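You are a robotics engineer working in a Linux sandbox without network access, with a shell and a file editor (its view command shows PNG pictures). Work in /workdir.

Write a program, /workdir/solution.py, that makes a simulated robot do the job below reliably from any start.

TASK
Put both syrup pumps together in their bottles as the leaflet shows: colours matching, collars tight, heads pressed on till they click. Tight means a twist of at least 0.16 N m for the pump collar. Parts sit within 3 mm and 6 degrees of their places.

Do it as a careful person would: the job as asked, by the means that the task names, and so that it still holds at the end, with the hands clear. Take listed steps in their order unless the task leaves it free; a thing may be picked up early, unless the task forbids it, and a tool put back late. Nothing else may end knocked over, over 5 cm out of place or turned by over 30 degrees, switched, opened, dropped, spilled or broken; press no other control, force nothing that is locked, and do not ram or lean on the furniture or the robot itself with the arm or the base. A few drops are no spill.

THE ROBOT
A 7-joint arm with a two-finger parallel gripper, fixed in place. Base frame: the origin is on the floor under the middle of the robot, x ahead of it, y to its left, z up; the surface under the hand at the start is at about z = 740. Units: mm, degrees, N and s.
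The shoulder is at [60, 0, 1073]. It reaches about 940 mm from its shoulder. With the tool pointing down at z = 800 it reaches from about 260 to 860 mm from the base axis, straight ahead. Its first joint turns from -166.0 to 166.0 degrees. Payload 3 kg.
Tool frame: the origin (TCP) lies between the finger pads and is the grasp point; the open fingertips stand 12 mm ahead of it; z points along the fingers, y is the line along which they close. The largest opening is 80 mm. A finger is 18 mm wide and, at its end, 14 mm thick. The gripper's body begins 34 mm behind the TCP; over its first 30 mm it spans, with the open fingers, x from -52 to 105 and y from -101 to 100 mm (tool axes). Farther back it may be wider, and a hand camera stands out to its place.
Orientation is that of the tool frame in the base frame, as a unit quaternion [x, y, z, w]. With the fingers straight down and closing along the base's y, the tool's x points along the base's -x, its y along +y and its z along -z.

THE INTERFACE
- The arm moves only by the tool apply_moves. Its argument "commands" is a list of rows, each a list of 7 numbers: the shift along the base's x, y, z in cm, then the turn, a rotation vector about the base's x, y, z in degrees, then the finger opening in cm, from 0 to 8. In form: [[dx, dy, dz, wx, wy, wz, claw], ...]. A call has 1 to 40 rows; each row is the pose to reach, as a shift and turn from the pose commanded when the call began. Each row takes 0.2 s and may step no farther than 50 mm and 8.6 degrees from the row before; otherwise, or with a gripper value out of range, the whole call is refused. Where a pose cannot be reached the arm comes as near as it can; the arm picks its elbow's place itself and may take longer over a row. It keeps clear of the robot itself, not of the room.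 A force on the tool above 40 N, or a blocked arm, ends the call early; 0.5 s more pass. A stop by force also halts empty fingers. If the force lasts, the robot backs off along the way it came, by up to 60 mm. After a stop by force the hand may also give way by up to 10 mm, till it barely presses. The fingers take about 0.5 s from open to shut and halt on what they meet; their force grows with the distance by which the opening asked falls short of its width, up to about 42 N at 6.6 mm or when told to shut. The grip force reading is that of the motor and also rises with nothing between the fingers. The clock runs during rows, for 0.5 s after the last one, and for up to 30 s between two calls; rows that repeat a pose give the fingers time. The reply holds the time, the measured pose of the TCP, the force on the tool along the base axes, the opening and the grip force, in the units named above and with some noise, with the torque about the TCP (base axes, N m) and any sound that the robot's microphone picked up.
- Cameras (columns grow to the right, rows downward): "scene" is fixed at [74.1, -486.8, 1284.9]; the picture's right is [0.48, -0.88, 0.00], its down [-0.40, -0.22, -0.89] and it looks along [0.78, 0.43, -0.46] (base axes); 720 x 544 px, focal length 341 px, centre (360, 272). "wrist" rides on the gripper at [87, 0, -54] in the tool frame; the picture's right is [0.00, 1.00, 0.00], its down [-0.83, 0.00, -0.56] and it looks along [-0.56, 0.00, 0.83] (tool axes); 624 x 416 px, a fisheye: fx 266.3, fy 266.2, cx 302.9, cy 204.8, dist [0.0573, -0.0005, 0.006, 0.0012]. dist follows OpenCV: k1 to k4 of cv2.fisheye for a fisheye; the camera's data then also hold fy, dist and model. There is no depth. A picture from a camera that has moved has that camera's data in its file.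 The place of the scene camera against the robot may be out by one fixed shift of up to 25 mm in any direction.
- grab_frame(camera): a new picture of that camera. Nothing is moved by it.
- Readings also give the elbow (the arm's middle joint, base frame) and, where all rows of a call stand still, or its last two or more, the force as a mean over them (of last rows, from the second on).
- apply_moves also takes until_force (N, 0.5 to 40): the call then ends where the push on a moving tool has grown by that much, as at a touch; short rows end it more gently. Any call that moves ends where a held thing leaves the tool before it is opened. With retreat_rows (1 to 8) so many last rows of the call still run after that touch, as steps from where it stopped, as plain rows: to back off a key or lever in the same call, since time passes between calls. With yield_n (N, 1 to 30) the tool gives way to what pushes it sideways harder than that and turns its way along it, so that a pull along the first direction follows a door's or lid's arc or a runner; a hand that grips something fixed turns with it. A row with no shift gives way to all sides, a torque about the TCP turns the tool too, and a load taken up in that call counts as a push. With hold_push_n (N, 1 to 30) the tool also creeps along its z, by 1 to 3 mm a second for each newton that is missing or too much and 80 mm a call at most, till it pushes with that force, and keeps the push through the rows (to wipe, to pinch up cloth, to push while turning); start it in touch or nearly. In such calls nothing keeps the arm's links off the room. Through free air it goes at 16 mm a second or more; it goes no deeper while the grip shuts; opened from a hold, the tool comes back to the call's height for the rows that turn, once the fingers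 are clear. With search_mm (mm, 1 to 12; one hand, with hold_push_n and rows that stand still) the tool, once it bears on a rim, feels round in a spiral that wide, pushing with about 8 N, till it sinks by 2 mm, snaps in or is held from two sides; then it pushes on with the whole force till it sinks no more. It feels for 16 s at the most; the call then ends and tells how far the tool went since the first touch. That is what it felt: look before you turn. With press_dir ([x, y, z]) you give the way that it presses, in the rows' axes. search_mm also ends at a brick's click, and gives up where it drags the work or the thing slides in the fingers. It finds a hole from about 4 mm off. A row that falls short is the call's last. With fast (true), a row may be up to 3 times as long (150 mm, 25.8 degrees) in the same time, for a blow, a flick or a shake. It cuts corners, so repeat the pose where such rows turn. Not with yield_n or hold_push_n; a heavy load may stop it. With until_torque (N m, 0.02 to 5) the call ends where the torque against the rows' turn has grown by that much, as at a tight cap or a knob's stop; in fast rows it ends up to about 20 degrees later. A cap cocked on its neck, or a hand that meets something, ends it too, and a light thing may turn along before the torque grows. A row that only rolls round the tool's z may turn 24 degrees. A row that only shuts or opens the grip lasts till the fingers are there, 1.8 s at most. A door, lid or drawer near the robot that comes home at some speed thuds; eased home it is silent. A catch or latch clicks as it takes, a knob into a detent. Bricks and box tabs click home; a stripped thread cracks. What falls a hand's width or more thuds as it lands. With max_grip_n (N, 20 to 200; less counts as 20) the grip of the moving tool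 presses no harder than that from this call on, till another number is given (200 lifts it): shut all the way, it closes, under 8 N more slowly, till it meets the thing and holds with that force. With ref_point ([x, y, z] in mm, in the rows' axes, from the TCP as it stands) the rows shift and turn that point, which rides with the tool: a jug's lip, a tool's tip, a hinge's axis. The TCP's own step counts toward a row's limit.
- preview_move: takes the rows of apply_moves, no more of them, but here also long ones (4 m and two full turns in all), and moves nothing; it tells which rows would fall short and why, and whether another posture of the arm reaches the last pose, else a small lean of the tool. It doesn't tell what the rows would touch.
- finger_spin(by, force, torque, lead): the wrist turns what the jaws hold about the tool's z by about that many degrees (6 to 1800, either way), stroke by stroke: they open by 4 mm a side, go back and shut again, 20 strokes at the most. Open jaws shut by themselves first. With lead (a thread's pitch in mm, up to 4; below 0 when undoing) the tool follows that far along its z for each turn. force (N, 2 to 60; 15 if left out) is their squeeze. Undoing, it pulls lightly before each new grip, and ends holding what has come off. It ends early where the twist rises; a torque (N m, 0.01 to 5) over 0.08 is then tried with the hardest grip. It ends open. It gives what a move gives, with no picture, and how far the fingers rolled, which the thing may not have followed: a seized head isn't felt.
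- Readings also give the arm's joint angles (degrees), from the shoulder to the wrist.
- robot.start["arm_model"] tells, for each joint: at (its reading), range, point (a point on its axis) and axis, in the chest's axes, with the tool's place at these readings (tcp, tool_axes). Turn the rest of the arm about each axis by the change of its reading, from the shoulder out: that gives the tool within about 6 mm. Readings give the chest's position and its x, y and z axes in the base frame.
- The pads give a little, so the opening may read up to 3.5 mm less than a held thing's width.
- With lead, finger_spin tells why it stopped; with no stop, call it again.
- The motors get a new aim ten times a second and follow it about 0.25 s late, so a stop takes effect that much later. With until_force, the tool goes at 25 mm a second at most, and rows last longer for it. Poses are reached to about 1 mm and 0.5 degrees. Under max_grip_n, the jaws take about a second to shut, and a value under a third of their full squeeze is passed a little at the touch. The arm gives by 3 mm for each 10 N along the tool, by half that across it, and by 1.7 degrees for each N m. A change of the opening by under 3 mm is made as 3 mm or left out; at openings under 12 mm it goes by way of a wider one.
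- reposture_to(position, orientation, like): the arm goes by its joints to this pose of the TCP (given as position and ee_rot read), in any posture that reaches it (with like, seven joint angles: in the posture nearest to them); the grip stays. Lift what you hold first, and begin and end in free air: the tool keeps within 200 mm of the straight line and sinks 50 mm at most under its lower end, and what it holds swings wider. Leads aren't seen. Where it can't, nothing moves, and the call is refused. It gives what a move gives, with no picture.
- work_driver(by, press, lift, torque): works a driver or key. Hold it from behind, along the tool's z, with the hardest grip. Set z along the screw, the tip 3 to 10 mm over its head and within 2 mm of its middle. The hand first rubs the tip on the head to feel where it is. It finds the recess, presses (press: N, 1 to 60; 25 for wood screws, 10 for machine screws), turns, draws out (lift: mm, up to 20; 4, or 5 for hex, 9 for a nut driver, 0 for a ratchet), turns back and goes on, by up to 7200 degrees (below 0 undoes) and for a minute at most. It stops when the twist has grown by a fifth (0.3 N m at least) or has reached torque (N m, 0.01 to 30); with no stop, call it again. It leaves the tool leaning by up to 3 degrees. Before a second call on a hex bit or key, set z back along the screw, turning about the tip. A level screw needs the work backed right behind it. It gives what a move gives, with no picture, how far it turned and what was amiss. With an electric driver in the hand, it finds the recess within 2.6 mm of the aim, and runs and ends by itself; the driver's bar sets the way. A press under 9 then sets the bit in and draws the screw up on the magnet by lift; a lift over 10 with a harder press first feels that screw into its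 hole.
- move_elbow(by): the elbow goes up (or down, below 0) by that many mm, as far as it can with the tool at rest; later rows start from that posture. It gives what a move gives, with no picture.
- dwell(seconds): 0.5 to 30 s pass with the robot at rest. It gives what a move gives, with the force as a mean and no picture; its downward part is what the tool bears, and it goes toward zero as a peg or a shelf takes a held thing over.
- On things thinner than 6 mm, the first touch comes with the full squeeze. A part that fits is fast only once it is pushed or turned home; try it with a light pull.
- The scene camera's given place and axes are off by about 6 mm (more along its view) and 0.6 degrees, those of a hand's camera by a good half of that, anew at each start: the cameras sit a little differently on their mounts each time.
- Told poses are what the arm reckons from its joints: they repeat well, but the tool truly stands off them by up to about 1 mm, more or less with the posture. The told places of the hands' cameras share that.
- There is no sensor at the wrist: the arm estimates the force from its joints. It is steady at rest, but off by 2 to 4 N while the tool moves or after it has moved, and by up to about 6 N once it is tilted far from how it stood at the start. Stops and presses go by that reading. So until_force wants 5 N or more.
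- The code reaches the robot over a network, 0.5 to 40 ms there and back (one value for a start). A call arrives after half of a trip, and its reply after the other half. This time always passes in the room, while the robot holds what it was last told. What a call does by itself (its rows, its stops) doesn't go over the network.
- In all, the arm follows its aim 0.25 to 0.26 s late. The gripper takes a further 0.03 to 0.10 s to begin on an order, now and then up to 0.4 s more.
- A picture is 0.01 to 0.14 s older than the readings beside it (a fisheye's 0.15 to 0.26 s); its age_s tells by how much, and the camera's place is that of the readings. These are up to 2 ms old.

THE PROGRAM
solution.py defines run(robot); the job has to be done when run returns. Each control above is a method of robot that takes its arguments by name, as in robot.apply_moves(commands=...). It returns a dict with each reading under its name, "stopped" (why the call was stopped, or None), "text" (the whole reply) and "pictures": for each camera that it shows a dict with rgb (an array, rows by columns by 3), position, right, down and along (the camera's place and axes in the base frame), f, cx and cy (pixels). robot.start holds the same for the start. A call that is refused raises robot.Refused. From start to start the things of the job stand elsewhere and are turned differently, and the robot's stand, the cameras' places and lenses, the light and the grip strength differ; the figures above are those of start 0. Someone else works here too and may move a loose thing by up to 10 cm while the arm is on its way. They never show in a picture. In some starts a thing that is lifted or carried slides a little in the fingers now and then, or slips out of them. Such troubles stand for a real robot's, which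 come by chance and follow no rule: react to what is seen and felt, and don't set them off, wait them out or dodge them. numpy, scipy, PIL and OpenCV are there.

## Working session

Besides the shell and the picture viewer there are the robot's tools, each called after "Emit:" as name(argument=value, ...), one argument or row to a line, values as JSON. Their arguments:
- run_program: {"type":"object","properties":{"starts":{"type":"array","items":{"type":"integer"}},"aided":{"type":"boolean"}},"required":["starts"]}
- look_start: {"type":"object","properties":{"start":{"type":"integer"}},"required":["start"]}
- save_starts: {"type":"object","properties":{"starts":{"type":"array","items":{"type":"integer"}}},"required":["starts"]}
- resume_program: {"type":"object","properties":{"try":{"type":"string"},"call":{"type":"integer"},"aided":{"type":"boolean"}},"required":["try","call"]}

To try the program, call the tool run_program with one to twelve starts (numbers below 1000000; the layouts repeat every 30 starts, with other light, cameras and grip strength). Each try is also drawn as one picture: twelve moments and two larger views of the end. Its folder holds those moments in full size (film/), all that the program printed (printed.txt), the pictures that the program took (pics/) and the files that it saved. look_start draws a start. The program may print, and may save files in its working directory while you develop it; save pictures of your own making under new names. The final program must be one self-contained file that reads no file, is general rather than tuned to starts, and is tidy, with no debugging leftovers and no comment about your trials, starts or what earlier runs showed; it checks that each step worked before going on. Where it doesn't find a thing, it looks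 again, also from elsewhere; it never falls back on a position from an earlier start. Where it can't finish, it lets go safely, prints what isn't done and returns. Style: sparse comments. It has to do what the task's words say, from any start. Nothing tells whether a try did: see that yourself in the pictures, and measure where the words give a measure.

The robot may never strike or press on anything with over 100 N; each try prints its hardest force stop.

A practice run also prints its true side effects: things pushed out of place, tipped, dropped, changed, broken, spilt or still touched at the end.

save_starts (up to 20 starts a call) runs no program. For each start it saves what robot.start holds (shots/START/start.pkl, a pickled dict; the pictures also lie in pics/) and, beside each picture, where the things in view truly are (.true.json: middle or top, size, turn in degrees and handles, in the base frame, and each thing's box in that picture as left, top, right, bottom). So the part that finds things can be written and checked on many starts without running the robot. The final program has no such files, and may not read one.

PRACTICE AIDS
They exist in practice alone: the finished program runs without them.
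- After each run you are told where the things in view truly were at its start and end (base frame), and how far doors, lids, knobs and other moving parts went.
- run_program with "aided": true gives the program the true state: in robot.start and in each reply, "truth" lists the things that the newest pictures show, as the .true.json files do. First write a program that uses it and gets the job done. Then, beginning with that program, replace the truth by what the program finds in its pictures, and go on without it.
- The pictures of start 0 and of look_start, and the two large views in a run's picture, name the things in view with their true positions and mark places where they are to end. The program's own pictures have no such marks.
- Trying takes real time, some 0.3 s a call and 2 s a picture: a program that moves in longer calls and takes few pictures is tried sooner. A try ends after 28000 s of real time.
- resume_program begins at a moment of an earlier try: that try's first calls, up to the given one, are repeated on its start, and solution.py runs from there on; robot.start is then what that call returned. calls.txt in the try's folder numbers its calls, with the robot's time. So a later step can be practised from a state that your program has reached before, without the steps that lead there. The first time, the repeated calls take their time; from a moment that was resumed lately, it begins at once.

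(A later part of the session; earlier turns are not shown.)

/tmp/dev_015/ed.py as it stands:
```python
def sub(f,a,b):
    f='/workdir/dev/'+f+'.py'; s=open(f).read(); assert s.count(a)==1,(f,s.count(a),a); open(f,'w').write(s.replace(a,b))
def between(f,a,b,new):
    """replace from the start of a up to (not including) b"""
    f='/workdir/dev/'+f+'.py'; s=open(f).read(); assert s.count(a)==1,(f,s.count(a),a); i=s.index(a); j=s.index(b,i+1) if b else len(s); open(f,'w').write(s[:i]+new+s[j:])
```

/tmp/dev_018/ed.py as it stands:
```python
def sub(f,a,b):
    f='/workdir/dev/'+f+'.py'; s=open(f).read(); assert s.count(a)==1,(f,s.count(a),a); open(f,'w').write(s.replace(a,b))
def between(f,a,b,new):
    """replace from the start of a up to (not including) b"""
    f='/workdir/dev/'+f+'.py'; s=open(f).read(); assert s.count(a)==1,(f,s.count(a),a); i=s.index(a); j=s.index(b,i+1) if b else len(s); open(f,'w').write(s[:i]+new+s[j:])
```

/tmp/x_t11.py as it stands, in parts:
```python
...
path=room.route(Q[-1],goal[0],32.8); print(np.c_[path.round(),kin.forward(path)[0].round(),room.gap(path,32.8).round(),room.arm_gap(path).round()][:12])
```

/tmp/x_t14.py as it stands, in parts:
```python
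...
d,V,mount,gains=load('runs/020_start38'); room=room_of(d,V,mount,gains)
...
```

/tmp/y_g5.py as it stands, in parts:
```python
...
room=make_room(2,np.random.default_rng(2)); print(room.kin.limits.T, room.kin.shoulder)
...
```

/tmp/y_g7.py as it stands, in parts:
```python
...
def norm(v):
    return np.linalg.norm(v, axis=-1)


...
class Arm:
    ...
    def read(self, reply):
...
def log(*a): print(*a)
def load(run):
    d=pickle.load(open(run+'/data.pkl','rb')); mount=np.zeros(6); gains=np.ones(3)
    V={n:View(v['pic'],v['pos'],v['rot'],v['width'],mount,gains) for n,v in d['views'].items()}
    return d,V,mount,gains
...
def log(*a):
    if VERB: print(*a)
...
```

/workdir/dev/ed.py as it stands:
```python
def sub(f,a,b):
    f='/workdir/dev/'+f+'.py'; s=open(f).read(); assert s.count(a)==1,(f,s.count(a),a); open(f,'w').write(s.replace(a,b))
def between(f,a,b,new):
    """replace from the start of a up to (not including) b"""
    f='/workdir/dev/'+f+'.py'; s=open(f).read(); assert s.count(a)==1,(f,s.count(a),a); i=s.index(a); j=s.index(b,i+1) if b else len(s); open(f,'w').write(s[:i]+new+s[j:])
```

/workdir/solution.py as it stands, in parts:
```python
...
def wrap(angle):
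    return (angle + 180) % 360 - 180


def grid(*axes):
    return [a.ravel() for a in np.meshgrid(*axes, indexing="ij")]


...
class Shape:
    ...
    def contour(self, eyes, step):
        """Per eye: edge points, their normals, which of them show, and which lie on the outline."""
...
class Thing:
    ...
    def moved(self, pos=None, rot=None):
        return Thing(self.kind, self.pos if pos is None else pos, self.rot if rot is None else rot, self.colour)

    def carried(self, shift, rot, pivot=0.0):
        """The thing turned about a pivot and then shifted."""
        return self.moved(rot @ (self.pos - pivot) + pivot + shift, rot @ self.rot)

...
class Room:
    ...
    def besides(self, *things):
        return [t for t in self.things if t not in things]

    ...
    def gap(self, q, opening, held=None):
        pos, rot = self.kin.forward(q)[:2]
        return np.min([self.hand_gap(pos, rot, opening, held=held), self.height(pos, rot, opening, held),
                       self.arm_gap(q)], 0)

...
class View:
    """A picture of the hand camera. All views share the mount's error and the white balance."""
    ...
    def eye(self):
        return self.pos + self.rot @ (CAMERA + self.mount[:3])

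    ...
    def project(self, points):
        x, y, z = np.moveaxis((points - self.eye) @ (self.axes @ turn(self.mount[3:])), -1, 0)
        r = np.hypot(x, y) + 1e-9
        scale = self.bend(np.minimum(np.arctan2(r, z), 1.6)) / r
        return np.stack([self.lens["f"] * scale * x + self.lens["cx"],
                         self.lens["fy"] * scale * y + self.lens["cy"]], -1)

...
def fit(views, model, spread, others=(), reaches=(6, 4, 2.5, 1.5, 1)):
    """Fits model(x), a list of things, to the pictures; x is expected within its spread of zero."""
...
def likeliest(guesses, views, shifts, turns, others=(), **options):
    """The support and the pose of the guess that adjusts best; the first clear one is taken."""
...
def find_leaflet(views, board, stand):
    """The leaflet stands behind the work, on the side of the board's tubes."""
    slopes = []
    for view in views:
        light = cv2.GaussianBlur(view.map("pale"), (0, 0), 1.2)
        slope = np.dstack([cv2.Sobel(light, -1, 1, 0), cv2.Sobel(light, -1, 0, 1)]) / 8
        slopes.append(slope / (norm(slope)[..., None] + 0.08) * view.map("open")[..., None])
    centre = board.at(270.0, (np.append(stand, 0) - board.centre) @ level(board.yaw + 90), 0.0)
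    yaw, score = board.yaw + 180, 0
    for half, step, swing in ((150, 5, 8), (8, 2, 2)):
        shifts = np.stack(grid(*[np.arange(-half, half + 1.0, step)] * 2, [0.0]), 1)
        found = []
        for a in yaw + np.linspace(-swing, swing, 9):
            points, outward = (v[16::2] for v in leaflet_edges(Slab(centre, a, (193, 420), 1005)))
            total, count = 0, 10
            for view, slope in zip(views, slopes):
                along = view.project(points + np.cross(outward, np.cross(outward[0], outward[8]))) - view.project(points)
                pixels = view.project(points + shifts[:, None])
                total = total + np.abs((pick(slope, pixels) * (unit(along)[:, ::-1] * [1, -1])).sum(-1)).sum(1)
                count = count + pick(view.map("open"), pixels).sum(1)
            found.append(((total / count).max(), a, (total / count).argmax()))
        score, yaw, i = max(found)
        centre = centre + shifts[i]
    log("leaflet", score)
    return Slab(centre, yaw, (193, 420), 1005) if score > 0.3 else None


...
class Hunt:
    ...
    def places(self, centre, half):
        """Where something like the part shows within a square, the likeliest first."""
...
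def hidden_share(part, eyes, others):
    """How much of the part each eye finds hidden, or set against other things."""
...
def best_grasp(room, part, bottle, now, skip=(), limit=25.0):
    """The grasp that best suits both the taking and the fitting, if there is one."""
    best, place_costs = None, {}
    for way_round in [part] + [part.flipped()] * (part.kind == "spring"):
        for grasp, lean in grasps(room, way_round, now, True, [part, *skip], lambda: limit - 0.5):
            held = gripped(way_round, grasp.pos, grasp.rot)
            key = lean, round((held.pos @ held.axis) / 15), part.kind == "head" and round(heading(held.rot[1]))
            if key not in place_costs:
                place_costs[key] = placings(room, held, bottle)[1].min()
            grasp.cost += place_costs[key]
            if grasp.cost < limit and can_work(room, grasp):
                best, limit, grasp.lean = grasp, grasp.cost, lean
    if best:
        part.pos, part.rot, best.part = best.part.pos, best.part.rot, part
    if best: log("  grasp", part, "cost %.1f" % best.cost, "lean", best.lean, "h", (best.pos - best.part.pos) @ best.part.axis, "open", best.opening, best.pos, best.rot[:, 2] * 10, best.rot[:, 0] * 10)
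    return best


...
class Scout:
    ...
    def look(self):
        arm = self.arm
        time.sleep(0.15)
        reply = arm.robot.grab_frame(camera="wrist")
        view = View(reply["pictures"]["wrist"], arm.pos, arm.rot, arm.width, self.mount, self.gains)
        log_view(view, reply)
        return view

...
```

```bash
cd /workdir; cat > dev/chk.py <<'E'
# python dev/chk.py 022 : moved large things, least arm gap, postures, end tilts
import pickle,numpy as np,glob,sys,re
for f in sorted(glob.glob('runs/%s_start*'%sys.argv[1])):
    try: d=pickle.load(open(f+'/data.pkl','rb'))
    except Exception as e: print(f,e); continue
    L=open(f+'/log.txt').read(); o=[]
    for name in ('leaflet','board','tray','stand'):
        c=[(i,np.array(t['centre']),t['yaw']) for i,v in d['views'].items() for t in v['truth'] if name in t['name']]
        if c:
            m=[np.linalg.norm(x[1]-c[0][1]) for x in c]
            if max(m)>2.5: o.append('%s moved %.0f at view %d'%(name,max(m),c[int(np.argmax(np.array(m)>2.5))][0]))
    ag=[float(x) for x in re.findall(r'AG (-?[\d.]+)',L) if x!='0']
    heads=re.findall(r'inspect (\w+) head .* tilt (\d+)',L)
    print(f[5:],'AG %.0f'%min(ag),'postures',L.count('  posture'),'stops',len(re.findall(r'posture .*force',L)),'tilt',dict(heads),'tight',L.count('torque asked'),'snap',L.count(' snap'),o)
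E
python dev/chk.py 022;  python dev/chk.py 021
```

```text
022_start51 AG 39 postures 9 stops 0 tilt {'red': '1', 'green': '2'} tight 2 snap 2 []
022_start52 AG 22 postures 11 stops 0 tilt {'red': '1', 'green': '1'} tight 2 snap 2 []
022_start56 AG 38 postures 12 stops 0 tilt {'red': '0', 'green': '0'} tight 2 snap 2 []
022_start57 AG 26 postures 14 stops 0 tilt {'red': '0', 'green': '1'} tight 2 snap 2 []
022_start58 AG 38 postures 12 stops 0 tilt {'red': '1', 'green': '2'} tight 2 snap 2 []
022_start59 AG 32 postures 18 stops 0 tilt {'red': '0', 'green': '1'} tight 2 snap 2 ['tray moved 792 at view 14']
022_start60 AG 8 postures 10 stops 0 tilt {'red': '1', 'green': '0'} tight 2 snap 2 []
022_start61 AG 22 postures 10 stops 0 tilt {'red': '1', 'green': '2'} tight 2 snap 2 ['tray moved 792 at view 14']
022_start62 AG 18 postures 18 stops 0 tilt {'red': '1', 'green': '1'} tight 2 snap 2 []
022_start66 AG 13 postures 15 stops 0 tilt {'red': '0', 'green': '1'} tight 2 snap 2 []
022_start71 AG 12 postures 15 stops 0 tilt {'red': '1', 'green': '1'} tight 2 snap 2 []
021_start34 AG 8 postures 9 stops 0 tilt {'red': '0', 'green': '1'} tight 2 snap 2 []
021_start35 AG 32 postures 10 stops 0 tilt {'red': '1', 'green': '1'} tight 2 snap 2 []
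021_start36 AG -3 postures 16 stops 0 tilt {'red': '2', 'green': '1'} tight 2 snap 2 ['leaflet moved 5 at view 54']
021_start38 AG 20 postures 8 stops 0 tilt {'red': '1', 'green': '1'} tight 2 snap 2 []
021_start41 AG 27 postures 30 stops 1 tilt {'red': '1', 'green': '2'} tight 2 snap 2 []
021_start43 AG 29 postures 4 stops 0 tilt {'red': '1', 'green': '1'} tight 2 snap 2 []
021_start44 AG 22 postures 9 stops 0 tilt {'red': '1', 'green': '1'} tight 2 snap 2 []
021_start45 AG 26 postures 9 stops 0 tilt {'red': '1', 'green': '1'} tight 2 snap 2 []
021_start46 AG 42 postures 8 stops 0 tilt {'red': '1', 'green': '1'} tight 2 snap 2 []
021_start47 AG 10 postures 9 stops 0 tilt {'red': '0', 'green': '2'} tight 2 snap 2 []
021_start48 AG 30 postures 15 stops 0 tilt {'red': '1', 'green': '1'} tight 2 snap 2 []
021_start50 AG 43 postures 3 stops 0 tilt {'red': '1', 'green': '1'} tight 2 snap 2 []
```

```bash
cd /workdir; python - <<'E'
import pickle
d=pickle.load(open('runs/022_start59/data.pkl','rb'))
print({(t['name'],tuple(t['centre'])) for v in d['views'].values() for t in v['truth'] if 'tray' in t['name']})
E
cat > dev/fin.py <<'E'
# builds the final solution.py without logging
import re
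src=''.join(open('/workdir/dev/%s.py'%m).read().rstrip('\n')+'\n\n\n' for m in 'a_base b_things c_arm d_view d_wfind e_plan f_job'.split())
out=[l for l in src.split('\n') if not re.match(r'\s*(if best: )?log(_view|_room|_held)?\(',l)]
s='\n'.join(out).rstrip('\n')+'\n'
s=s.replace("best, limit, grasp.lean = grasp, grasp.cost, lean","best, limit = grasp, grasp.cost")
s=s.replace("""        reply = arm.robot.grab_frame(camera="wrist")
        view = View(reply["pictures"]["wrist"], arm.pos, arm.rot, arm.width, self.mount, self.gains)
        return view
""","""        picture = arm.robot.grab_frame(camera="wrist")["pictures"]["wrist"]
        return View(picture, arm.pos, arm.rot, arm.width, self.mount, self.gains)
""")
s=re.sub(r'\n{4,}','\n\n\n',s)
open('/workdir/solution.py','w').write(s)
E
python dev/fin.py; python -c "import solution"; rm -rf __pycache__; wc -l solution.py; grep -n "log\b\|truth\|CALLS" solution.py; awk 'length>120{print FILENAME":"NR": "length}' solution.py; python -m pyflakes solution.py 2>&1 | head; python -m pycodestyle --version; grep -n "#" solution.py
```

```text
{('pump tray', (660.0, 480.0, 746.0)), ('tin tray', (730.0, -245.0, 436.0))}
1926 solution.py
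668:            return np.log(self.rgb.mean(2) + 25)
680:            return np.log(np.minimum(np.minimum(r, g), b) + 20) / 0.3
solution.py:432: 124
solution.py:564: 126
solution.py:711: 121
solution.py:917: 121
solution.py:966: 123
solution.py:1204: 125
solution.py:1296: 122
solution.py:1460: 121
solution.py:1721: 122
solution.py:1831: 123
python3.13: No module named pyflakes
91:# ---------------------------------------------------------------- things
248:# ---------------------------------------------------------------- arm
504:            # the commanded pose is not told, so its estimate is drawn toward the measured one
594:# ---------------------------------------------------------------- pictures
730:            # coils have edges all over, so the outline is where the background begins
771:        # the last unknown is how far a bright outline bleeds
808:# ---------------------------------------------------------------- finding
927:# size of the spot that a part makes, its height on the axis, and its axis' height when it lies
982:        # a long edge scores as well beyond the ends
1001:        # it may stand aslant on an edge
1095:# ---------------------------------------------------------------- grasps
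1097:# heights along a part's axis: the best one to hold it at, and the lowest from which it can be fitted
1099:# height of a part's origin: at home, where it may first catch, while its place is looked at, and low enough to let go
1398:# ---------------------------------------------------------------- job
1749:        # a head cannot feel for its stem, which gives way
python3.13: No module named pycodestyle
```

```bash
cd /workdir; for n in 432 564 711 917 966 1204 1296 1460 1721 1831; do sed -n "${n}p" solution.py; done; cat > dev/lint.py <<'E'
import ast,collections
src=open('/workdir/solution.py').read(); tree=ast.parse(src)
loads=collections.Counter(n.id for n in ast.walk(tree) if isinstance(n,ast.Name) and isinstance(n.ctx,ast.Load))
attrs=collections.Counter(n.attr for n in ast.walk(tree) if isinstance(n,ast.Attribute) and isinstance(n.ctx,ast.Load))
for n in ast.walk(tree):
    if isinstance(n,(ast.FunctionDef,ast.ClassDef)) and not loads[n.name] and not attrs[n.name] and not n.name.startswith('__'): print('unused def',n.name)
    if isinstance(n,ast.Attribute) and isinstance(n.ctx,ast.Store) and not attrs[n.attr]: print('unused attr',n.attr,n.lineno)
    if isinstance(n,ast.FunctionDef):
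        L={m.id for m in ast.walk(n) if isinstance(m,ast.Name) and isinstance(m.ctx,ast.Load)}
        S={m.id for m in ast.walk(n) if isinstance(m,ast.Name) and isinstance(m.ctx,ast.Store)}|{a.arg for a in n.args.args}
        for v in S-L-{'_','self'}: print('unused var',v,'in',n.name,n.lineno)
    if isinstance(n,(ast.Import,ast.ImportFrom)):
        for a in n.names:
            if not loads[a.asname or a.name]: print('unused import',a.name)
for n in tree.body:
    if isinstance(n,ast.Assign):
        for m in ast.walk(n):
            if isinstance(m,ast.Name) and isinstance(m.ctx,ast.Store) and not loads[m.id]: print('unused const',m.id)
E
python dev/lint.py
```

```text
            balls += [(elbow + 52 * side * axes[:, 3], 62), ((elbow + wrist + 310 * back) / 2 + 30 * side * axes[:, 3], 60)]
                cut = next((i for i in turns if room.gap(np.linspace(real[i], path[i], 7), width, self.held).min() > 15), cut)
        local, normals, shown, outline = (a[0] for a in thing.shape.contour(((eye - thing.pos) @ thing.rot)[None], step))
                along = view.project(points + np.cross(outward, np.cross(outward[0], outward[8]))) - view.project(points)
    along, across = grid(np.arange(-28.0, 29, 4) if kind == "barrel" else np.arange(-12.0, 13, 3), np.arange(-12.0, 13, 3))
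    return np.outer(each, part.middle), rot, each * part.shape.high, skew, 0 * each, 7 + np.abs([skew / 3, tilt / 25]).sum(0)
        cost = -np.minimum(gap, 40) / 8 - np.minimum(tall.query(places[:, :2])[0], 130) / 15 - np.minimum(inside, 90) / 20
        cost = 6 * hidden_share(part, eyes, self.room.besides(part)) + np.abs(dip - 50) / 15 - aside / 30 + distance / 30
        seen = fit([view], lambda x: [t.carried([*x, 0], np.eye(3)) for t in shown], (1.5, 1.5), others, (4, 2.5, 1.5, 1))
            share, seen = max((share, seen), likeliest(guesses, views, (4, 4, 4), (10, 10, 8), others), key=lambda f: f[0])
unused def run
unused attr outline 719
```

```bash
cd /workdir/dev; python - <<'E'
from ed import *
sub('c_arm','''            balls += [(elbow + 52 * side * axes[:, 3], 62), ((elbow + wrist + 310 * back) / 2 + 30 * side * axes[:, 3], 60)]
''','''            aside = side * axes[:, 3]
            balls += [(elbow + 52 * aside, 62), ((elbow + wrist + 310 * back) / 2 + 30 * aside, 60)]
''')
sub('c_arm','''                cut = next((i for i in turns if room.gap(np.linspace(real[i], path[i], 7), width, self.held).min() > 15), cut)
''','''                safe = (i for i in turns if room.gap(np.linspace(real[i], path[i], 7), width, self.held).min() > 15)
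                cut = next(safe, cut)
''')
sub('d_view','''        local, normals, shown, outline = (a[0] for a in thing.shape.contour(((eye - thing.pos) @ thing.rot)[None], step))
''','''        contour = thing.shape.contour(((eye - thing.pos) @ thing.rot)[None], step)
        local, normals, shown, outline = (a[0] for a in contour)
''')
sub('d_wfind','''            total, count = 0, 10
            for view, slope in zip(views, slopes):
                along = view.project(points + np.cross(outward, np.cross(outward[0], outward[8]))) - view.project(points)
''','''            total, count, tangents = 0, 10, np.cross(outward, np.cross(outward[0], outward[8]))
            for view, slope in zip(views, slopes):
                along = view.project(points + tangents) - view.project(points)
''')
sub('d_wfind','''    along, across = grid(np.arange(-28.0, 29, 4) if kind == "barrel" else np.arange(-12.0, 13, 3), np.arange(-12.0, 13, 3))
''','''    steps = np.arange(-12.0, 13, 3)
    along, across = grid(np.arange(-28.0, 29, 4) if kind == "barrel" else steps, steps)
''')
sub('e_plan','''    return np.outer(each, part.middle), rot, each * part.shape.high, skew, 0 * each, 7 + np.abs([skew / 3, tilt / 25]).sum(0)
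''','''    cost = 7 + np.abs(skew) / 3 + np.abs(tilt) / 25
    return np.outer(each, part.middle), rot, each * part.shape.high, skew, 0 * each, cost
''')
sub('e_plan','''        cost = -np.minimum(gap, 40) / 8 - np.minimum(tall.query(places[:, :2])[0], 130) / 15 - np.minimum(inside, 90) / 20
        cost += norm((places - part.middle)[:, :2]) / 110 + abs(wrap(yaw)) / 120
''','''        cost = norm((places - part.middle)[:, :2]) / 110 + abs(wrap(yaw)) / 120 - np.minimum(inside, 90) / 20
        cost -= np.minimum(gap, 40) / 8 + np.minimum(tall.query(places[:, :2])[0], 130) / 15
''')
sub('f_job','''        cost = 6 * hidden_share(part, eyes, self.room.besides(part)) + np.abs(dip - 50) / 15 - aside / 30 + distance / 30
''','''        cost = 6 * hidden_share(part, eyes, self.room.besides(part)) + np.abs(dip - 50) / 15 + (distance - aside) / 30
''')
sub('f_job','''        seen = fit([view], lambda x: [t.carried([*x, 0], np.eye(3)) for t in shown], (1.5, 1.5), others, (4, 2.5, 1.5, 1))
''','''        seen = fit([view], lambda x: [t.moved(t.pos + [*x, 0]) for t in shown], (1.5, 1.5), others, (4, 2.5, 1.5, 1))
''')
sub('f_job','''            share, seen = max((share, seen), likeliest(guesses, views, (4, 4, 4), (10, 10, 8), others), key=lambda f: f[0])
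''','''            aslant = likeliest(guesses, views, (4, 4, 4), (10, 10, 8), others)
            share, seen = max((share, seen), aslant, key=lambda f: f[0])
''')
E
cd ..; python dev/fin.py; python -c "import solution"; rm -rf __pycache__; awk 'length>120{print FILENAME":"NR": "length}' solution.py; python dev/lint.py; sed -n '/^def run/,$p' solution.py; sed -n '/def work/,/^def run/p' solution.py; grep -n -B3 -A3 "^# ------" solution.py | head -60
```

```text
unused def run
unused attr outline 722
def run(robot):
    job = Job(robot)
    try:
        job.work()
    except (Trouble, robot.Refused) as trouble:
        left = ", ".join(f"{kind} ({colour} bottle)" for kind, colour in job.left())
        print(f"Stopped because {trouble}. Not done: {left}.")
        with contextlib.suppress(Trouble, robot.Refused):
            job.recover()
    with contextlib.suppress(Trouble, robot.Refused):
        job.arm.shift(50 * UP)
    def work(self):
        self.arm.line([*self.arm.pos[:2], max(self.arm.pos[2], 1130)])
        tries, surveyed, troubled = [], False, False
        while self.left():
            step = kind, colour = self.left()[0]
            tries.append(step)
            if tries.count(step) > 9:
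                raise Lost(f"the {kind} will not sit right")
            try:
                if troubled:
                    self.recover()
                if not surveyed:
                    self.scout.survey()
                surveyed, troubled = True, False
                if self.room.stacks[colour][-1].kind != kind:
                    self.bring(kind, colour)
                self.confirm(kind, colour, 1.0 if tries.count(step) < 5 else 1.3)
            except Lost:
                raise
            except Trouble as trouble:
                surveyed, troubled = surveyed and not isinstance(trouble, Moved), True


def run(robot):
88-    return [a.ravel() for a in np.meshgrid(*axes, indexing="ij")]
89-
90-
91:# ---------------------------------------------------------------- things
92-
93-class Shape:
94-    """A stack of cylinders (radius, bottom, top); sides and rims (radius, height) show as edges."""
--
245-    return np.concatenate([face, slab.at(x[under], y[under], TABLE + z[under])])
246-
247-
248:# ---------------------------------------------------------------- arm
249-
250-RUN_IN = 40.0
251-
--
593-        return self.rows([self.aim] * 2, **options)
594-
595-
596:# ---------------------------------------------------------------- pictures
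597-
598-def disc(size):
599-    return cv2.getStructuringElement(cv2.MORPH_ELLIPSE, (size, size))
--
808-    return good / (count + 5), count / (sum(m.full for m in matches) + 1e-9)
809-
810-
811:# ---------------------------------------------------------------- finding
812-
813-def blur(image, size):
814-    """A Gaussian blur that passes over blanks."""
--
1096-        return best
1097-
1098-
1099:# ---------------------------------------------------------------- grasps
1100-
1101-# heights along a part's axis: the best one to hold it at, and the lowest from which it can be fitted
1102-HOLDS = {"barrel": (-15, -30), "spring": (27, 22), "plunger": (42, 26), "collar": (35, 35), "head": (18, 4)}
--
1400-    return plan
1401-
1402-
1403:# ---------------------------------------------------------------- job
1404-
1405-STEPS = list(itertools.product(("barrel", "spring", "plunger", "collar", "head"), ("red", "green")))
1406-TWIST = 0.25
```

Emit:
run_program(
  starts=[63,64,65,67,68,69,70,72,73,74,75,83],
  aided=false,
)

```text
start 63: the program ran to its end; ended at 612 s after 262 calls; force stops 0; side effects: none; picture: runs/023_start63/film.png
truly, at the start (base frame, mm): syrup stand middle [654.0, 17.0, 803.0], turned -7.0 degrees; pump barrel middle [515.0, -387.0, 760.0], turned -169.0 degrees; pump spring middle [518.0, -296.0, 764.0], turned -174.0 degrees; red plunger middle [739.0, -344.0, 774.0], turned -134.0 degrees; pump barrel middle [645.0, -249.0, 760.0], turned -135.0 degrees; pump spring middle [596.0, -349.0, 764.0], turned -39.0 degrees; green plunger middle [747.0, -146.0, 774.0], turned 96.0 degrees; pump collar middle [670.0, 280.0, 760.0], turned 90.0 degrees; red pump head middle [555.0, 380.0, 756.0], turned 90.0 degrees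; pump collar middle [670.0, 380.0, 760.0], turned 90.0 degrees; green pump head middle [555.0, 280.0, 756.0], turned 90.0 degrees; syrup pump leaflet middle [345.0, 18.0, 873.0], turned 91.0 degrees
truly, at the end (base frame, mm): syrup stand middle [654.0, 17.0, 803.0], turned -7.0 degrees; red plunger middle [593.0, 25.0, 893.0], turned -81.0 degrees; pump collar middle [593.0, 25.0, 870.0], turned 83.0 degrees; red pump head middle [591.0, 10.0, 918.0], turned -7.0 degrees; pump collar middle [716.0, 10.0, 871.0], turned 57.0 degrees; green pump head middle [714.0, -6.0, 918.0], turned -7.0 degrees; drying board middle [645.0, -254.0, 782.0], turned 95.0 degrees; syrup pump leaflet middle [345.0, 18.0, 873.0], turned 91.0 degrees
truly, parts that move: snack box right back ear turns from 90 (shut) to 0 (open) degrees: 0 at the start, 0 to 0 on the way, 0 at the end; snack box back wall turns from 90 (shut) to 0 (open) degrees: 0 at the start, 0 to 0 on the way, 0 at the end; snack box left back ear turns from 90 (shut) to 0 (open) degrees: 0 at the start, 0 to 0 on the way, 0 at the end

start 64: the program ran to its end; ended at 661 s after 287 calls; force stops 0; side effects: none; picture: runs/023_start64/film.png
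truly, at the start (base frame, mm): syrup stand middle [741.0, 105.0, 803.0], turned 166.0 degrees; pump barrel middle [614.0, -172.0, 761.0], turned -6.0 degrees; pump spring middle [553.0, -201.0, 764.0], turned 65.0 degrees; red plunger middle [759.0, -23.0, 747.0], turned 0.0 degrees; pump barrel middle [628.0, -300.0, 761.0], turned -168.0 degrees; pump spring middle [707.0, -144.0, 764.0], turned 10.0 degrees; green plunger middle [846.0, -105.0, 747.0], turned -69.0 degrees; pump collar middle [720.0, 330.0, 760.0], turned 90.0 degrees; red pump head middle [605.0, 430.0, 756.0], turned 90.0 degrees; pump collar middle [720.0, 430.0, 760.0], turned 90.0 degrees; green pump head middle [605.0, 330.0, 756.0], turned 90.0 degrees; drying board middle [660.0, -200.0, 782.0], turned 90.0 degrees; syrup pump leaflet middle [389.0, 102.0, 873.0], turned 89.0 degrees
truly, at the end (base frame, mm): syrup stand middle [739.0, 106.0, 803.0], turned 166.0 degrees; red plunger middle [800.0, 92.0, 893.0], turned -4.0 degrees; pump collar middle [799.0, 91.0, 871.0], turned 51.0 degrees; red pump head middle [804.0, 106.0, 918.0], turned 167.0 degrees; pump collar middle [679.0, 122.0, 871.0], turned 62.0 degrees; green pump head middle [683.0, 136.0, 918.0], turned 166.0 degrees; syrup pump leaflet middle [389.0, 102.0, 873.0], turned 89.0 degrees; pump tray middle [660.0, 380.0, 746.0], turned 90.0 degrees; drying board middle [660.0, -200.0, 782.0], turned 90.0 degrees

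start 65: the program ran to its end; ended at 617 s after 270 calls; force stops 0; side effects: none; picture: runs/023_start65/film.png
truly, at the start (base frame, mm): syrup stand middle [725.0, 152.0, 803.0], turned 154.0 degrees; pump barrel middle [513.0, -159.0, 761.0], turned 20.0 degrees; pump spring middle [718.0, -40.0, 764.0], turned 7.0 degrees; red plunger middle [797.0, -219.0, 774.0], turned 56.0 degrees; pump barrel middle [665.0, -318.0, 754.0], turned 123.0 degrees; pump spring middle [577.0, -244.0, 764.0], turned -67.0 degrees; green plunger middle [820.0, -176.0, 765.0], turned 62.0 degrees; pump collar middle [720.0, 380.0, 760.0], turned 90.0 degrees; red pump head middle [605.0, 480.0, 756.0], turned 90.0 degrees; pump collar middle [720.0, 480.0, 760.0], turned 90.0 degrees; green pump head middle [605.0, 380.0, 756.0], turned 90.0 degrees; syrup pump leaflet middle [393.0, 143.0, 873.0], turned 90.0 degrees
truly, at the end (base frame, mm): syrup stand middle [725.0, 152.0, 803.0], turned 153.0 degrees; red plunger middle [781.0, 125.0, 893.0], turned 60.0 degrees; pump collar middle [781.0, 125.0, 871.0], turned 50.0 degrees; red pump head middle [788.0, 139.0, 918.0], turned 153.0 degrees; pump collar middle [670.0, 180.0, 870.0], turned 64.0 degrees; green pump head middle [677.0, 194.0, 918.0], turned 153.0 degrees; syrup pump leaflet middle [393.0, 143.0, 873.0], turned 90.0 degrees; pump tray middle [660.0, 430.0, 746.0], turned 90.0 degrees; drying board middle [660.0, -150.0, 782.0], turned 90.0 degrees

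start 67: the program ran to its end; ended at 626 s after 266 calls; force stops 0; side effects: none; picture: runs/023_start67/film.png
truly, at the start (base frame, mm): syrup stand middle [562.0, 42.0, 803.0], turned -72.0 degrees; pump barrel middle [662.0, -245.0, 760.0], turned -63.0 degrees; pump spring middle [463.0, -239.0, 764.0], turned -31.0 degrees; red plunger middle [769.0, -171.0, 765.0], turned 38.0 degrees; pump barrel middle [536.0, -388.0, 761.0], turned -38.0 degrees; pump spring middle [620.0, -348.0, 764.0], turned 79.0 degrees; green plunger middle [763.0, -101.0, 765.0], turned -168.0 degrees; pump collar middle [670.0, 280.0, 760.0], turned 90.0 degrees; red pump head middle [555.0, 380.0, 756.0], turned 90.0 degrees; pump collar middle [670.0, 380.0, 760.0], turned 90.0 degrees; green pump head middle [555.0, 280.0, 756.0], turned 90.0 degrees; syrup pump leaflet middle [334.0, 71.0, 873.0], turned 90.0 degrees; drying board middle [610.0, -250.0, 782.0], turned 90.0 degrees
truly, at the end (base frame, mm): syrup stand middle [563.0, 45.0, 803.0], turned -72.0 degrees; red plunger middle [544.0, 104.0, 893.0], turned 102.0 degrees; pump collar middle [544.0, 104.0, 871.0], turned 113.0 degrees; red pump head middle [530.0, 99.0, 918.0], turned -73.0 degrees; pump collar middle [582.0, -14.0, 871.0], turned 64.0 degrees; green pump head middle [569.0, -19.0, 917.0], turned -72.0 degrees; syrup pump leaflet middle [334.0, 71.0, 873.0], turned 90.0 degrees; drying board middle [610.0, -250.0, 782.0], turned 90.0 degrees

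start 68: the program ran to its end; ended at 655 s after 275 calls; force stops 0; side effects: none; picture: runs/023_start68/film.png
truly, at the start (base frame, mm): syrup stand middle [693.0, -38.0, 803.0], turned -175.0 degrees; pump barrel middle [660.0, 378.0, 761.0], turned -10.0 degrees; pump spring middle [715.0, 319.0, 764.0], turned -56.0 degrees; red plunger middle [556.0, 75.0, 747.0], turned -177.0 degrees; pump barrel middle [833.0, 268.0, 762.0], turned 78.0 degrees; pump spring middle [835.0, 317.0, 764.0], turned -162.0 degrees; green plunger middle [456.0, 302.0, 765.0], turned 166.0 degrees; pump collar middle [630.0, -280.0, 760.0], turned -90.0 degrees; red pump head middle [745.0, -380.0, 756.0], turned -90.0 degrees; pump collar middle [630.0, -380.0, 760.0], turned -90.0 degrees; green pump head middle [745.0, -280.0, 756.0], turned -90.0 degrees; pump tray middle [690.0, -330.0, 746.0], turned -90.0 degrees
truly, at the end (base frame, mm): syrup stand middle [693.0, -38.0, 803.0], turned -175.0 degrees; red plunger middle [755.0, -32.0, 893.0], turned -31.0 degrees; pump collar middle [755.0, -32.0, 871.0], turned -69.0 degrees; red pump head middle [754.0, -17.0, 918.0], turned -175.0 degrees; pump collar middle [632.0, -43.0, 871.0], turned -68.0 degrees; green pump head middle [630.0, -29.0, 918.0], turned -175.0 degrees; syrup pump leaflet middle [950.0, -40.0, 873.0], turned -90.0 degrees; pump tray middle [690.0, -330.0, 746.0], turned -90.0 degrees; drying board middle [690.0, 250.0, 782.0], turned -90.0 degrees

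start 69: the program ran to its end; ended at 693 s after 304 calls; force stops 0; side effects: none; picture: runs/023_start69/film.png
truly, at the start (base frame, mm): syrup stand middle [745.0, 58.0, 803.0], turned -157.0 degrees; pump barrel middle [505.0, -370.0, 754.0], turned -62.0 degrees; pump spring middle [693.0, -333.0, 764.0], turned -34.0 degrees; red plunger middle [801.0, -174.0, 774.0], turned 126.0 degrees; pump barrel middle [605.0, -209.0, 760.0], turned 141.0 degrees; pump spring middle [628.0, -322.0, 764.0], turned -8.0 degrees; green plunger middle [793.0, -215.0, 774.0], turned 166.0 degrees; pump collar middle [720.0, 280.0, 760.0], turned 90.0 degrees; red pump head middle [605.0, 380.0, 756.0], turned 90.0 degrees; pump collar middle [720.0, 380.0, 760.0], turned 90.0 degrees; green pump head middle [605.0, 280.0, 756.0], turned 90.0 degrees; syrup pump leaflet middle [394.0, 67.0, 873.0], turned 92.0 degrees
truly, at the end (base frame, mm): syrup stand middle [730.0, 58.0, 803.0], turned -155.0 degrees; red plunger middle [787.0, 84.0, 893.0], turned 136.0 degrees; pump collar middle [786.0, 84.0, 871.0], turned 72.0 degrees; red pump head middle [780.0, 97.0, 918.0], turned -154.0 degrees; pump collar middle [674.0, 31.0, 870.0], turned 65.0 degrees; green pump head middle [669.0, 45.0, 918.0], turned -154.0 degrees; syrup pump leaflet middle [394.0, 67.0, 873.0], turned 92.0 degrees; drying board middle [660.0, -250.0, 782.0], turned 90.0 degrees; pump tray middle [660.0, 330.0, 746.0], turned 90.0 degrees

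start 70: the program ran to its end; ended at 647 s after 267 calls; force stops 0; side effects: none; picture: runs/023_start70/film.png
truly, at the start (base frame, mm): syrup stand middle [632.0, 43.0, 803.0], turned 165.0 degrees; pump barrel middle [486.0, -258.0, 761.0], turned -180.0 degrees; pump spring middle [559.0, -205.0, 764.0], turned -177.0 degrees; red plunger middle [721.0, -288.0, 774.0], turned -119.0 degrees; pump barrel middle [556.0, -288.0, 761.0], turned 168.0 degrees; pump spring middle [645.0, -412.0, 747.0], turned -172.0 degrees; green plunger middle [770.0, -309.0, 765.0], turned -48.0 degrees; pump collar middle [670.0, 280.0, 760.0], turned 90.0 degrees; red pump head middle [555.0, 380.0, 756.0], turned 90.0 degrees; pump collar middle [670.0, 380.0, 760.0], turned 90.0 degrees; green pump head middle [555.0, 280.0, 756.0], turned 90.0 degrees; syrup pump leaflet middle [339.0, 16.0, 873.0], turned 90.0 degrees
truly, at the end (base frame, mm): syrup stand middle [632.0, 43.0, 803.0], turned 165.0 degrees; red plunger middle [693.0, 27.0, 893.0], turned -119.0 degrees; pump collar middle [692.0, 27.0, 871.0], turned 65.0 degrees; red pump head middle [696.0, 42.0, 918.0], turned 165.0 degrees; pump collar middle [572.0, 59.0, 871.0], turned 63.0 degrees; green pump head middle [577.0, 73.0, 918.0], turned 165.0 degrees; syrup pump leaflet middle [339.0, 16.0, 873.0], turned 90.0 degrees; pump tray middle [610.0, 330.0, 746.0], turned 90.0 degrees; drying board middle [610.0, -250.0, 782.0], turned 90.0 degrees

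start 72: the program ran to its end; ended at 649 s after 285 calls; force stops 0; side effects: none; picture: runs/023_start72/film.png
truly, at the start (base frame, mm): syrup stand middle [581.0, 107.0, 803.0], turned 25.0 degrees; pump barrel middle [673.0, 423.0, 764.0], turned 43.0 degrees; pump spring middle [679.0, 370.0, 764.0], turned -20.0 degrees; red plunger middle [474.0, 250.0, 765.0], turned -161.0 degrees; pump barrel middle [591.0, 362.0, 761.0], turned 7.0 degrees; pump spring middle [785.0, 436.0, 764.0], turned 16.0 degrees; green plunger middle [421.0, 422.0, 765.0], turned 149.0 degrees; pump collar middle [580.0, -130.0, 760.0], turned -90.0 degrees; red pump head middle [695.0, -230.0, 756.0], turned -90.0 degrees; pump collar middle [580.0, -230.0, 760.0], turned -90.0 degrees; green pump head middle [695.0, -130.0, 756.0], turned -90.0 degrees; drying board middle [640.0, 400.0, 782.0], turned -90.0 degrees
truly, at the end (base frame, mm): syrup stand middle [578.0, 110.0, 803.0], turned 26.0 degrees; red plunger middle [524.0, 83.0, 893.0], turned -164.0 degrees; green plunger middle [634.0, 138.0, 893.0], turned 141.0 degrees; pump collar middle [523.0, 83.0, 871.0], turned -53.0 degrees; red pump head middle [530.0, 69.0, 918.0], turned 27.0 degrees; pump collar middle [634.0, 137.0, 870.0], turned -33.0 degrees; green pump head middle [641.0, 125.0, 918.0], turned 27.0 degrees; syrup pump leaflet middle [911.0, 110.0, 873.0], turned -89.0 degrees; drying board middle [640.0, 400.0, 782.0], turned -90.0 degrees; pump tray middle [640.0, -180.0, 746.0], turned -90.0 degrees

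start 73: the program ran to its end; ended at 613 s after 255 calls; force stops 0; side effects: none; picture: runs/023_start73/film.png
truly, at the start (base frame, mm): syrup stand middle [610.0, 18.0, 803.0], turned 22.0 degrees; pump barrel middle [567.0, -363.0, 761.0], turned -14.0 degrees; pump spring middle [483.0, -290.0, 764.0], turned 180.0 degrees; red plunger middle [686.0, -174.0, 774.0], turned -82.0 degrees; pump barrel middle [464.0, -372.0, 761.0], turned 68.0 degrees; pump spring middle [651.0, -277.0, 764.0], turned 116.0 degrees; green plunger middle [733.0, -313.0, 774.0], turned -20.0 degrees; pump collar middle [670.0, 280.0, 760.0], turned 90.0 degrees; red pump head middle [555.0, 380.0, 756.0], turned 90.0 degrees; pump collar middle [670.0, 380.0, 760.0], turned 90.0 degrees; green pump head middle [555.0, 280.0, 756.0], turned 90.0 degrees; syrup pump leaflet middle [342.0, 22.0, 873.0], turned 88.0 degrees; pump tray middle [610.0, 330.0, 746.0], turned 90.0 degrees
truly, at the end (base frame, mm): syrup stand middle [610.0, 18.0, 803.0], turned 22.0 degrees; red plunger middle [553.0, -6.0, 893.0], turned -96.0 degrees; pump collar middle [553.0, -5.0, 871.0], turned 24.0 degrees; red pump head middle [558.0, -20.0, 918.0], turned 19.0 degrees; pump collar middle [668.0, 41.0, 870.0], turned 52.0 degrees; green pump head middle [673.0, 27.0, 918.0], turned 22.0 degrees; syrup pump leaflet middle [342.0, 22.0, 873.0], turned 88.0 degrees; pump tray middle [610.0, 330.0, 746.0], turned 90.0 degrees; drying board middle [618.0, -286.0, 782.0], turned 89.0 degrees
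truly, parts that move: snack box right back ear turns from 90 (shut) to 0 (open) degrees: 0 at the start, 0 to 0 on the way, 0 at the end; snack box back wall turns from 90 (shut) to 0 (open) degrees: 0 at the start, 0 to 0 on the way, 0 at the end; snack box left back ear turns from 90 (shut) to 0 (open) degrees: 0 at the start, 0 to 0 on the way, 0 at the end

start 74: the program ran to its end; ended at 708 s after 318 calls; force stops 0; side effects: none; picture: runs/023_start74/film.png
truly, at the start (base frame, mm): syrup stand middle [666.0, 99.0, 803.0], turned 148.0 degrees; pump barrel middle [629.0, -199.0, 760.0], turned -68.0 degrees; pump spring middle [706.0, -297.0, 764.0], turned 89.0 degrees; red plunger middle [751.0, -339.0, 774.0], turned -56.0 degrees; pump barrel middle [484.0, -368.0, 752.0], turned 29.0 degrees; pump spring middle [513.0, -168.0, 764.0], turned -7.0 degrees; green plunger middle [753.0, -87.0, 774.0], turned 125.0 degrees; pump collar middle [720.0, 330.0, 760.0], turned 90.0 degrees; red pump head middle [605.0, 430.0, 756.0], turned 90.0 degrees; pump collar middle [720.0, 430.0, 760.0], turned 90.0 degrees; green pump head middle [605.0, 330.0, 756.0], turned 90.0 degrees; syrup pump leaflet middle [400.0, 90.0, 873.0], turned 90.0 degrees; pump tray middle [660.0, 380.0, 746.0], turned 90.0 degrees
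truly, at the end (base frame, mm): syrup stand middle [666.0, 99.0, 803.0], turned 148.0 degrees; red plunger middle [720.0, 66.0, 893.0], turned -39.0 degrees; pump collar middle [719.0, 66.0, 871.0], turned 64.0 degrees; red pump head middle [727.0, 79.0, 918.0], turned 148.0 degrees; pump collar middle [614.0, 132.0, 871.0], turned 60.0 degrees; green pump head middle [622.0, 145.0, 918.0], turned 148.0 degrees; syrup pump leaflet middle [400.0, 90.0, 873.0], turned 90.0 degrees; pump tray middle [660.0, 380.0, 746.0], turned 90.0 degrees; drying board middle [660.0, -200.0, 782.0], turned 90.0 degrees

start 75: the program ran to its end; ended at 609 s after 261 calls; force stops 0; side effects: none; picture: runs/023_start75/film.png
truly, at the start (base frame, mm): syrup stand middle [650.0, -56.0, 803.0], turned 5.0 degrees; pump barrel middle [476.0, -267.0, 761.0], turned 153.0 degrees; pump spring middle [668.0, -195.0, 764.0], turned 104.0 degrees; red plunger middle [868.0, -204.0, 765.0], turned 161.0 degrees; pump barrel middle [576.0, -469.0, 754.0], turned 121.0 degrees; green plunger middle [797.0, -222.0, 747.0], turned -98.0 degrees; pump collar middle [670.0, 230.0, 760.0], turned 90.0 degrees; red pump head middle [555.0, 330.0, 756.0], turned 90.0 degrees; pump collar middle [670.0, 330.0, 760.0], turned 90.0 degrees; green pump head middle [555.0, 230.0, 756.0], turned 90.0 degrees; pump tray middle [610.0, 280.0, 746.0], turned 90.0 degrees; syrup pump leaflet middle [338.0, -13.0, 873.0], turned 92.0 degrees
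truly, at the end (base frame, mm): syrup stand middle [650.0, -56.0, 803.0], turned 5.0 degrees; red plunger middle [589.0, -60.0, 893.0], turned -134.0 degrees; pump collar middle [588.0, -61.0, 870.0], turned 61.0 degrees; red pump head middle [589.0, -75.0, 918.0], turned 1.0 degrees; pump collar middle [712.0, -51.0, 871.0], turned 85.0 degrees; green pump head middle [713.0, -66.0, 918.0], turned 5.0 degrees; drying board middle [610.0, -300.0, 782.0], turned 90.0 degrees; syrup pump leaflet middle [338.0, -13.0, 873.0], turned 92.0 degrees
truly, parts that move: snack box right back ear turns from 90 (shut) to 0 (open) degrees: 0 at the start, 0 to 0 on the way, 0 at the end; snack box back wall turns from 90 (shut) to 0 (open) degrees: 0 at the start, 0 to 0 on the way, 0 at the end; snack box left back ear turns from 90 (shut) to 0 (open) degrees: 0 at the start, 0 to 0 on the way, 0 at the end

start 83: the simulator could not run this start; take another
```

```bash
cd /workdir; cp solution.py dev/final_023.py; ls runs/023_start69 runs/023_start69/film | head -40; cat runs/023_start*/printed.txt | head
```

```text
runs/023_start69:
calls.txt
film
film.png
pics
printed.txt
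solution.py

runs/023_start69/film:
00_0s.png
01_29s.png
02_83s.png
03_111s.png
04_142s.png
05_179s.png
06_224s.png
07_283s.png
08_363s.png
09_450s.png
10_580s.png
11_693s.png
```

View /workdir/runs/023_start69/film.png

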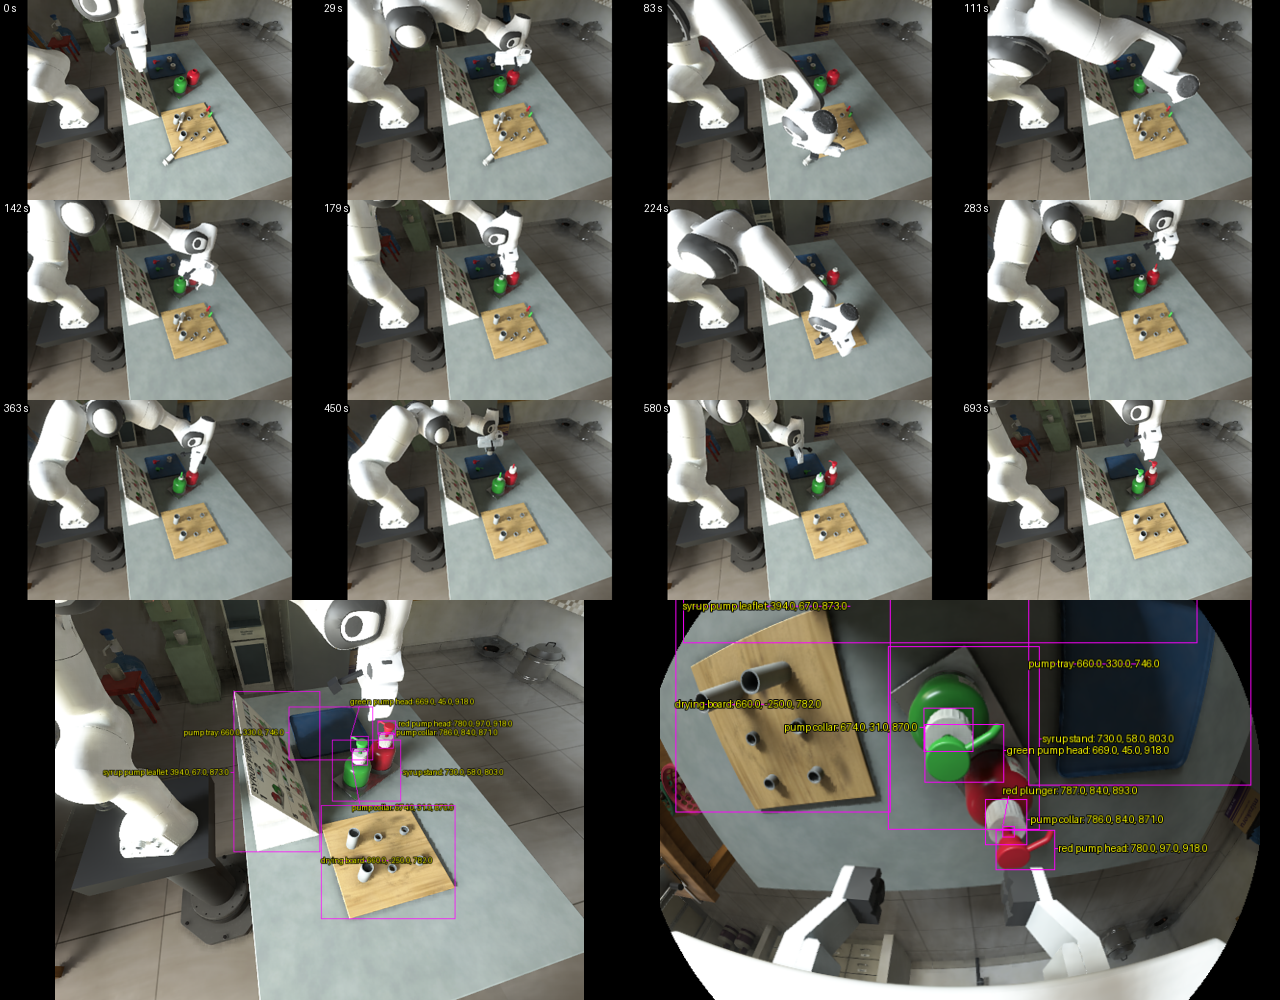

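```bash
cd /workdir; sed -n 38,75p runs/023_start69/calls.txt | tr '\n' ';'; ls runs/023_start69/pics | grep png | sed -n 12,30p | tr '\n' ' '; python - <<'E'
import cv2,glob,numpy as np
F=sorted(glob.glob('/workdir/runs/023_start69/pics/*wrist.png'))[14:23]
ims=[]
for f in F:
    im=cv2.resize(cv2.imread(f)[::-1,::-1],(500,333)); cv2.putText(im,f.split('/')[-1],(3,15),0,.5,(0,255,255)); ims.append(im)
cv2.imwrite('/workdir/v.jpg',np.vstack([np.hstack(ims[i:i+3]) for i in (0,3,6)]))
E
```

```text
38 98.8 s apply_moves;39 99.0 s grab_frame;40 100.0 s apply_moves;41 102.9 s apply_moves;42 104.0 s apply_moves;43 105.3 s apply_moves;44 111.0 s apply_moves;45 112.6 s reposture_to;46 115.4 s apply_moves;47 115.5 s grab_frame;48 116.6 s apply_moves;49 120.1 s apply_moves;50 124.2 s apply_moves;51 125.3 s apply_moves;52 126.6 s apply_moves;53 130.4 s apply_moves;54 130.6 s grab_frame;55 133.8 s apply_moves;56 133.9 s grab_frame;57 137.2 s apply_moves;58 137.3 s grab_frame;59 140.1 s apply_moves;60 141.7 s reposture_to;61 143.7 s apply_moves;62 143.8 s grab_frame;63 144.8 s apply_moves;64 147.8 s apply_moves;65 148.9 s apply_moves;66 150.2 s apply_moves;67 155.3 s apply_moves;68 156.8 s reposture_to;69 157.9 s apply_moves;70 158.1 s grab_frame;71 159.2 s apply_moves;72 162.7 s apply_moves;73 166.3 s apply_moves;74 167.4 s apply_moves;75 168.7 s apply_moves;028_wrist.png 030_wrist.png 033_wrist.png 035_wrist.png 040_wrist.png 043_wrist.png 045_wrist.png 048_wrist.png 058_wrist.png 067_wrist.png 070_wrist.png 072_wrist.png 077_wrist.png 086_wrist.png 095_wrist.png 097_wrist.png 100_wrist.png 104_wrist.png 112_wrist.png 
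```

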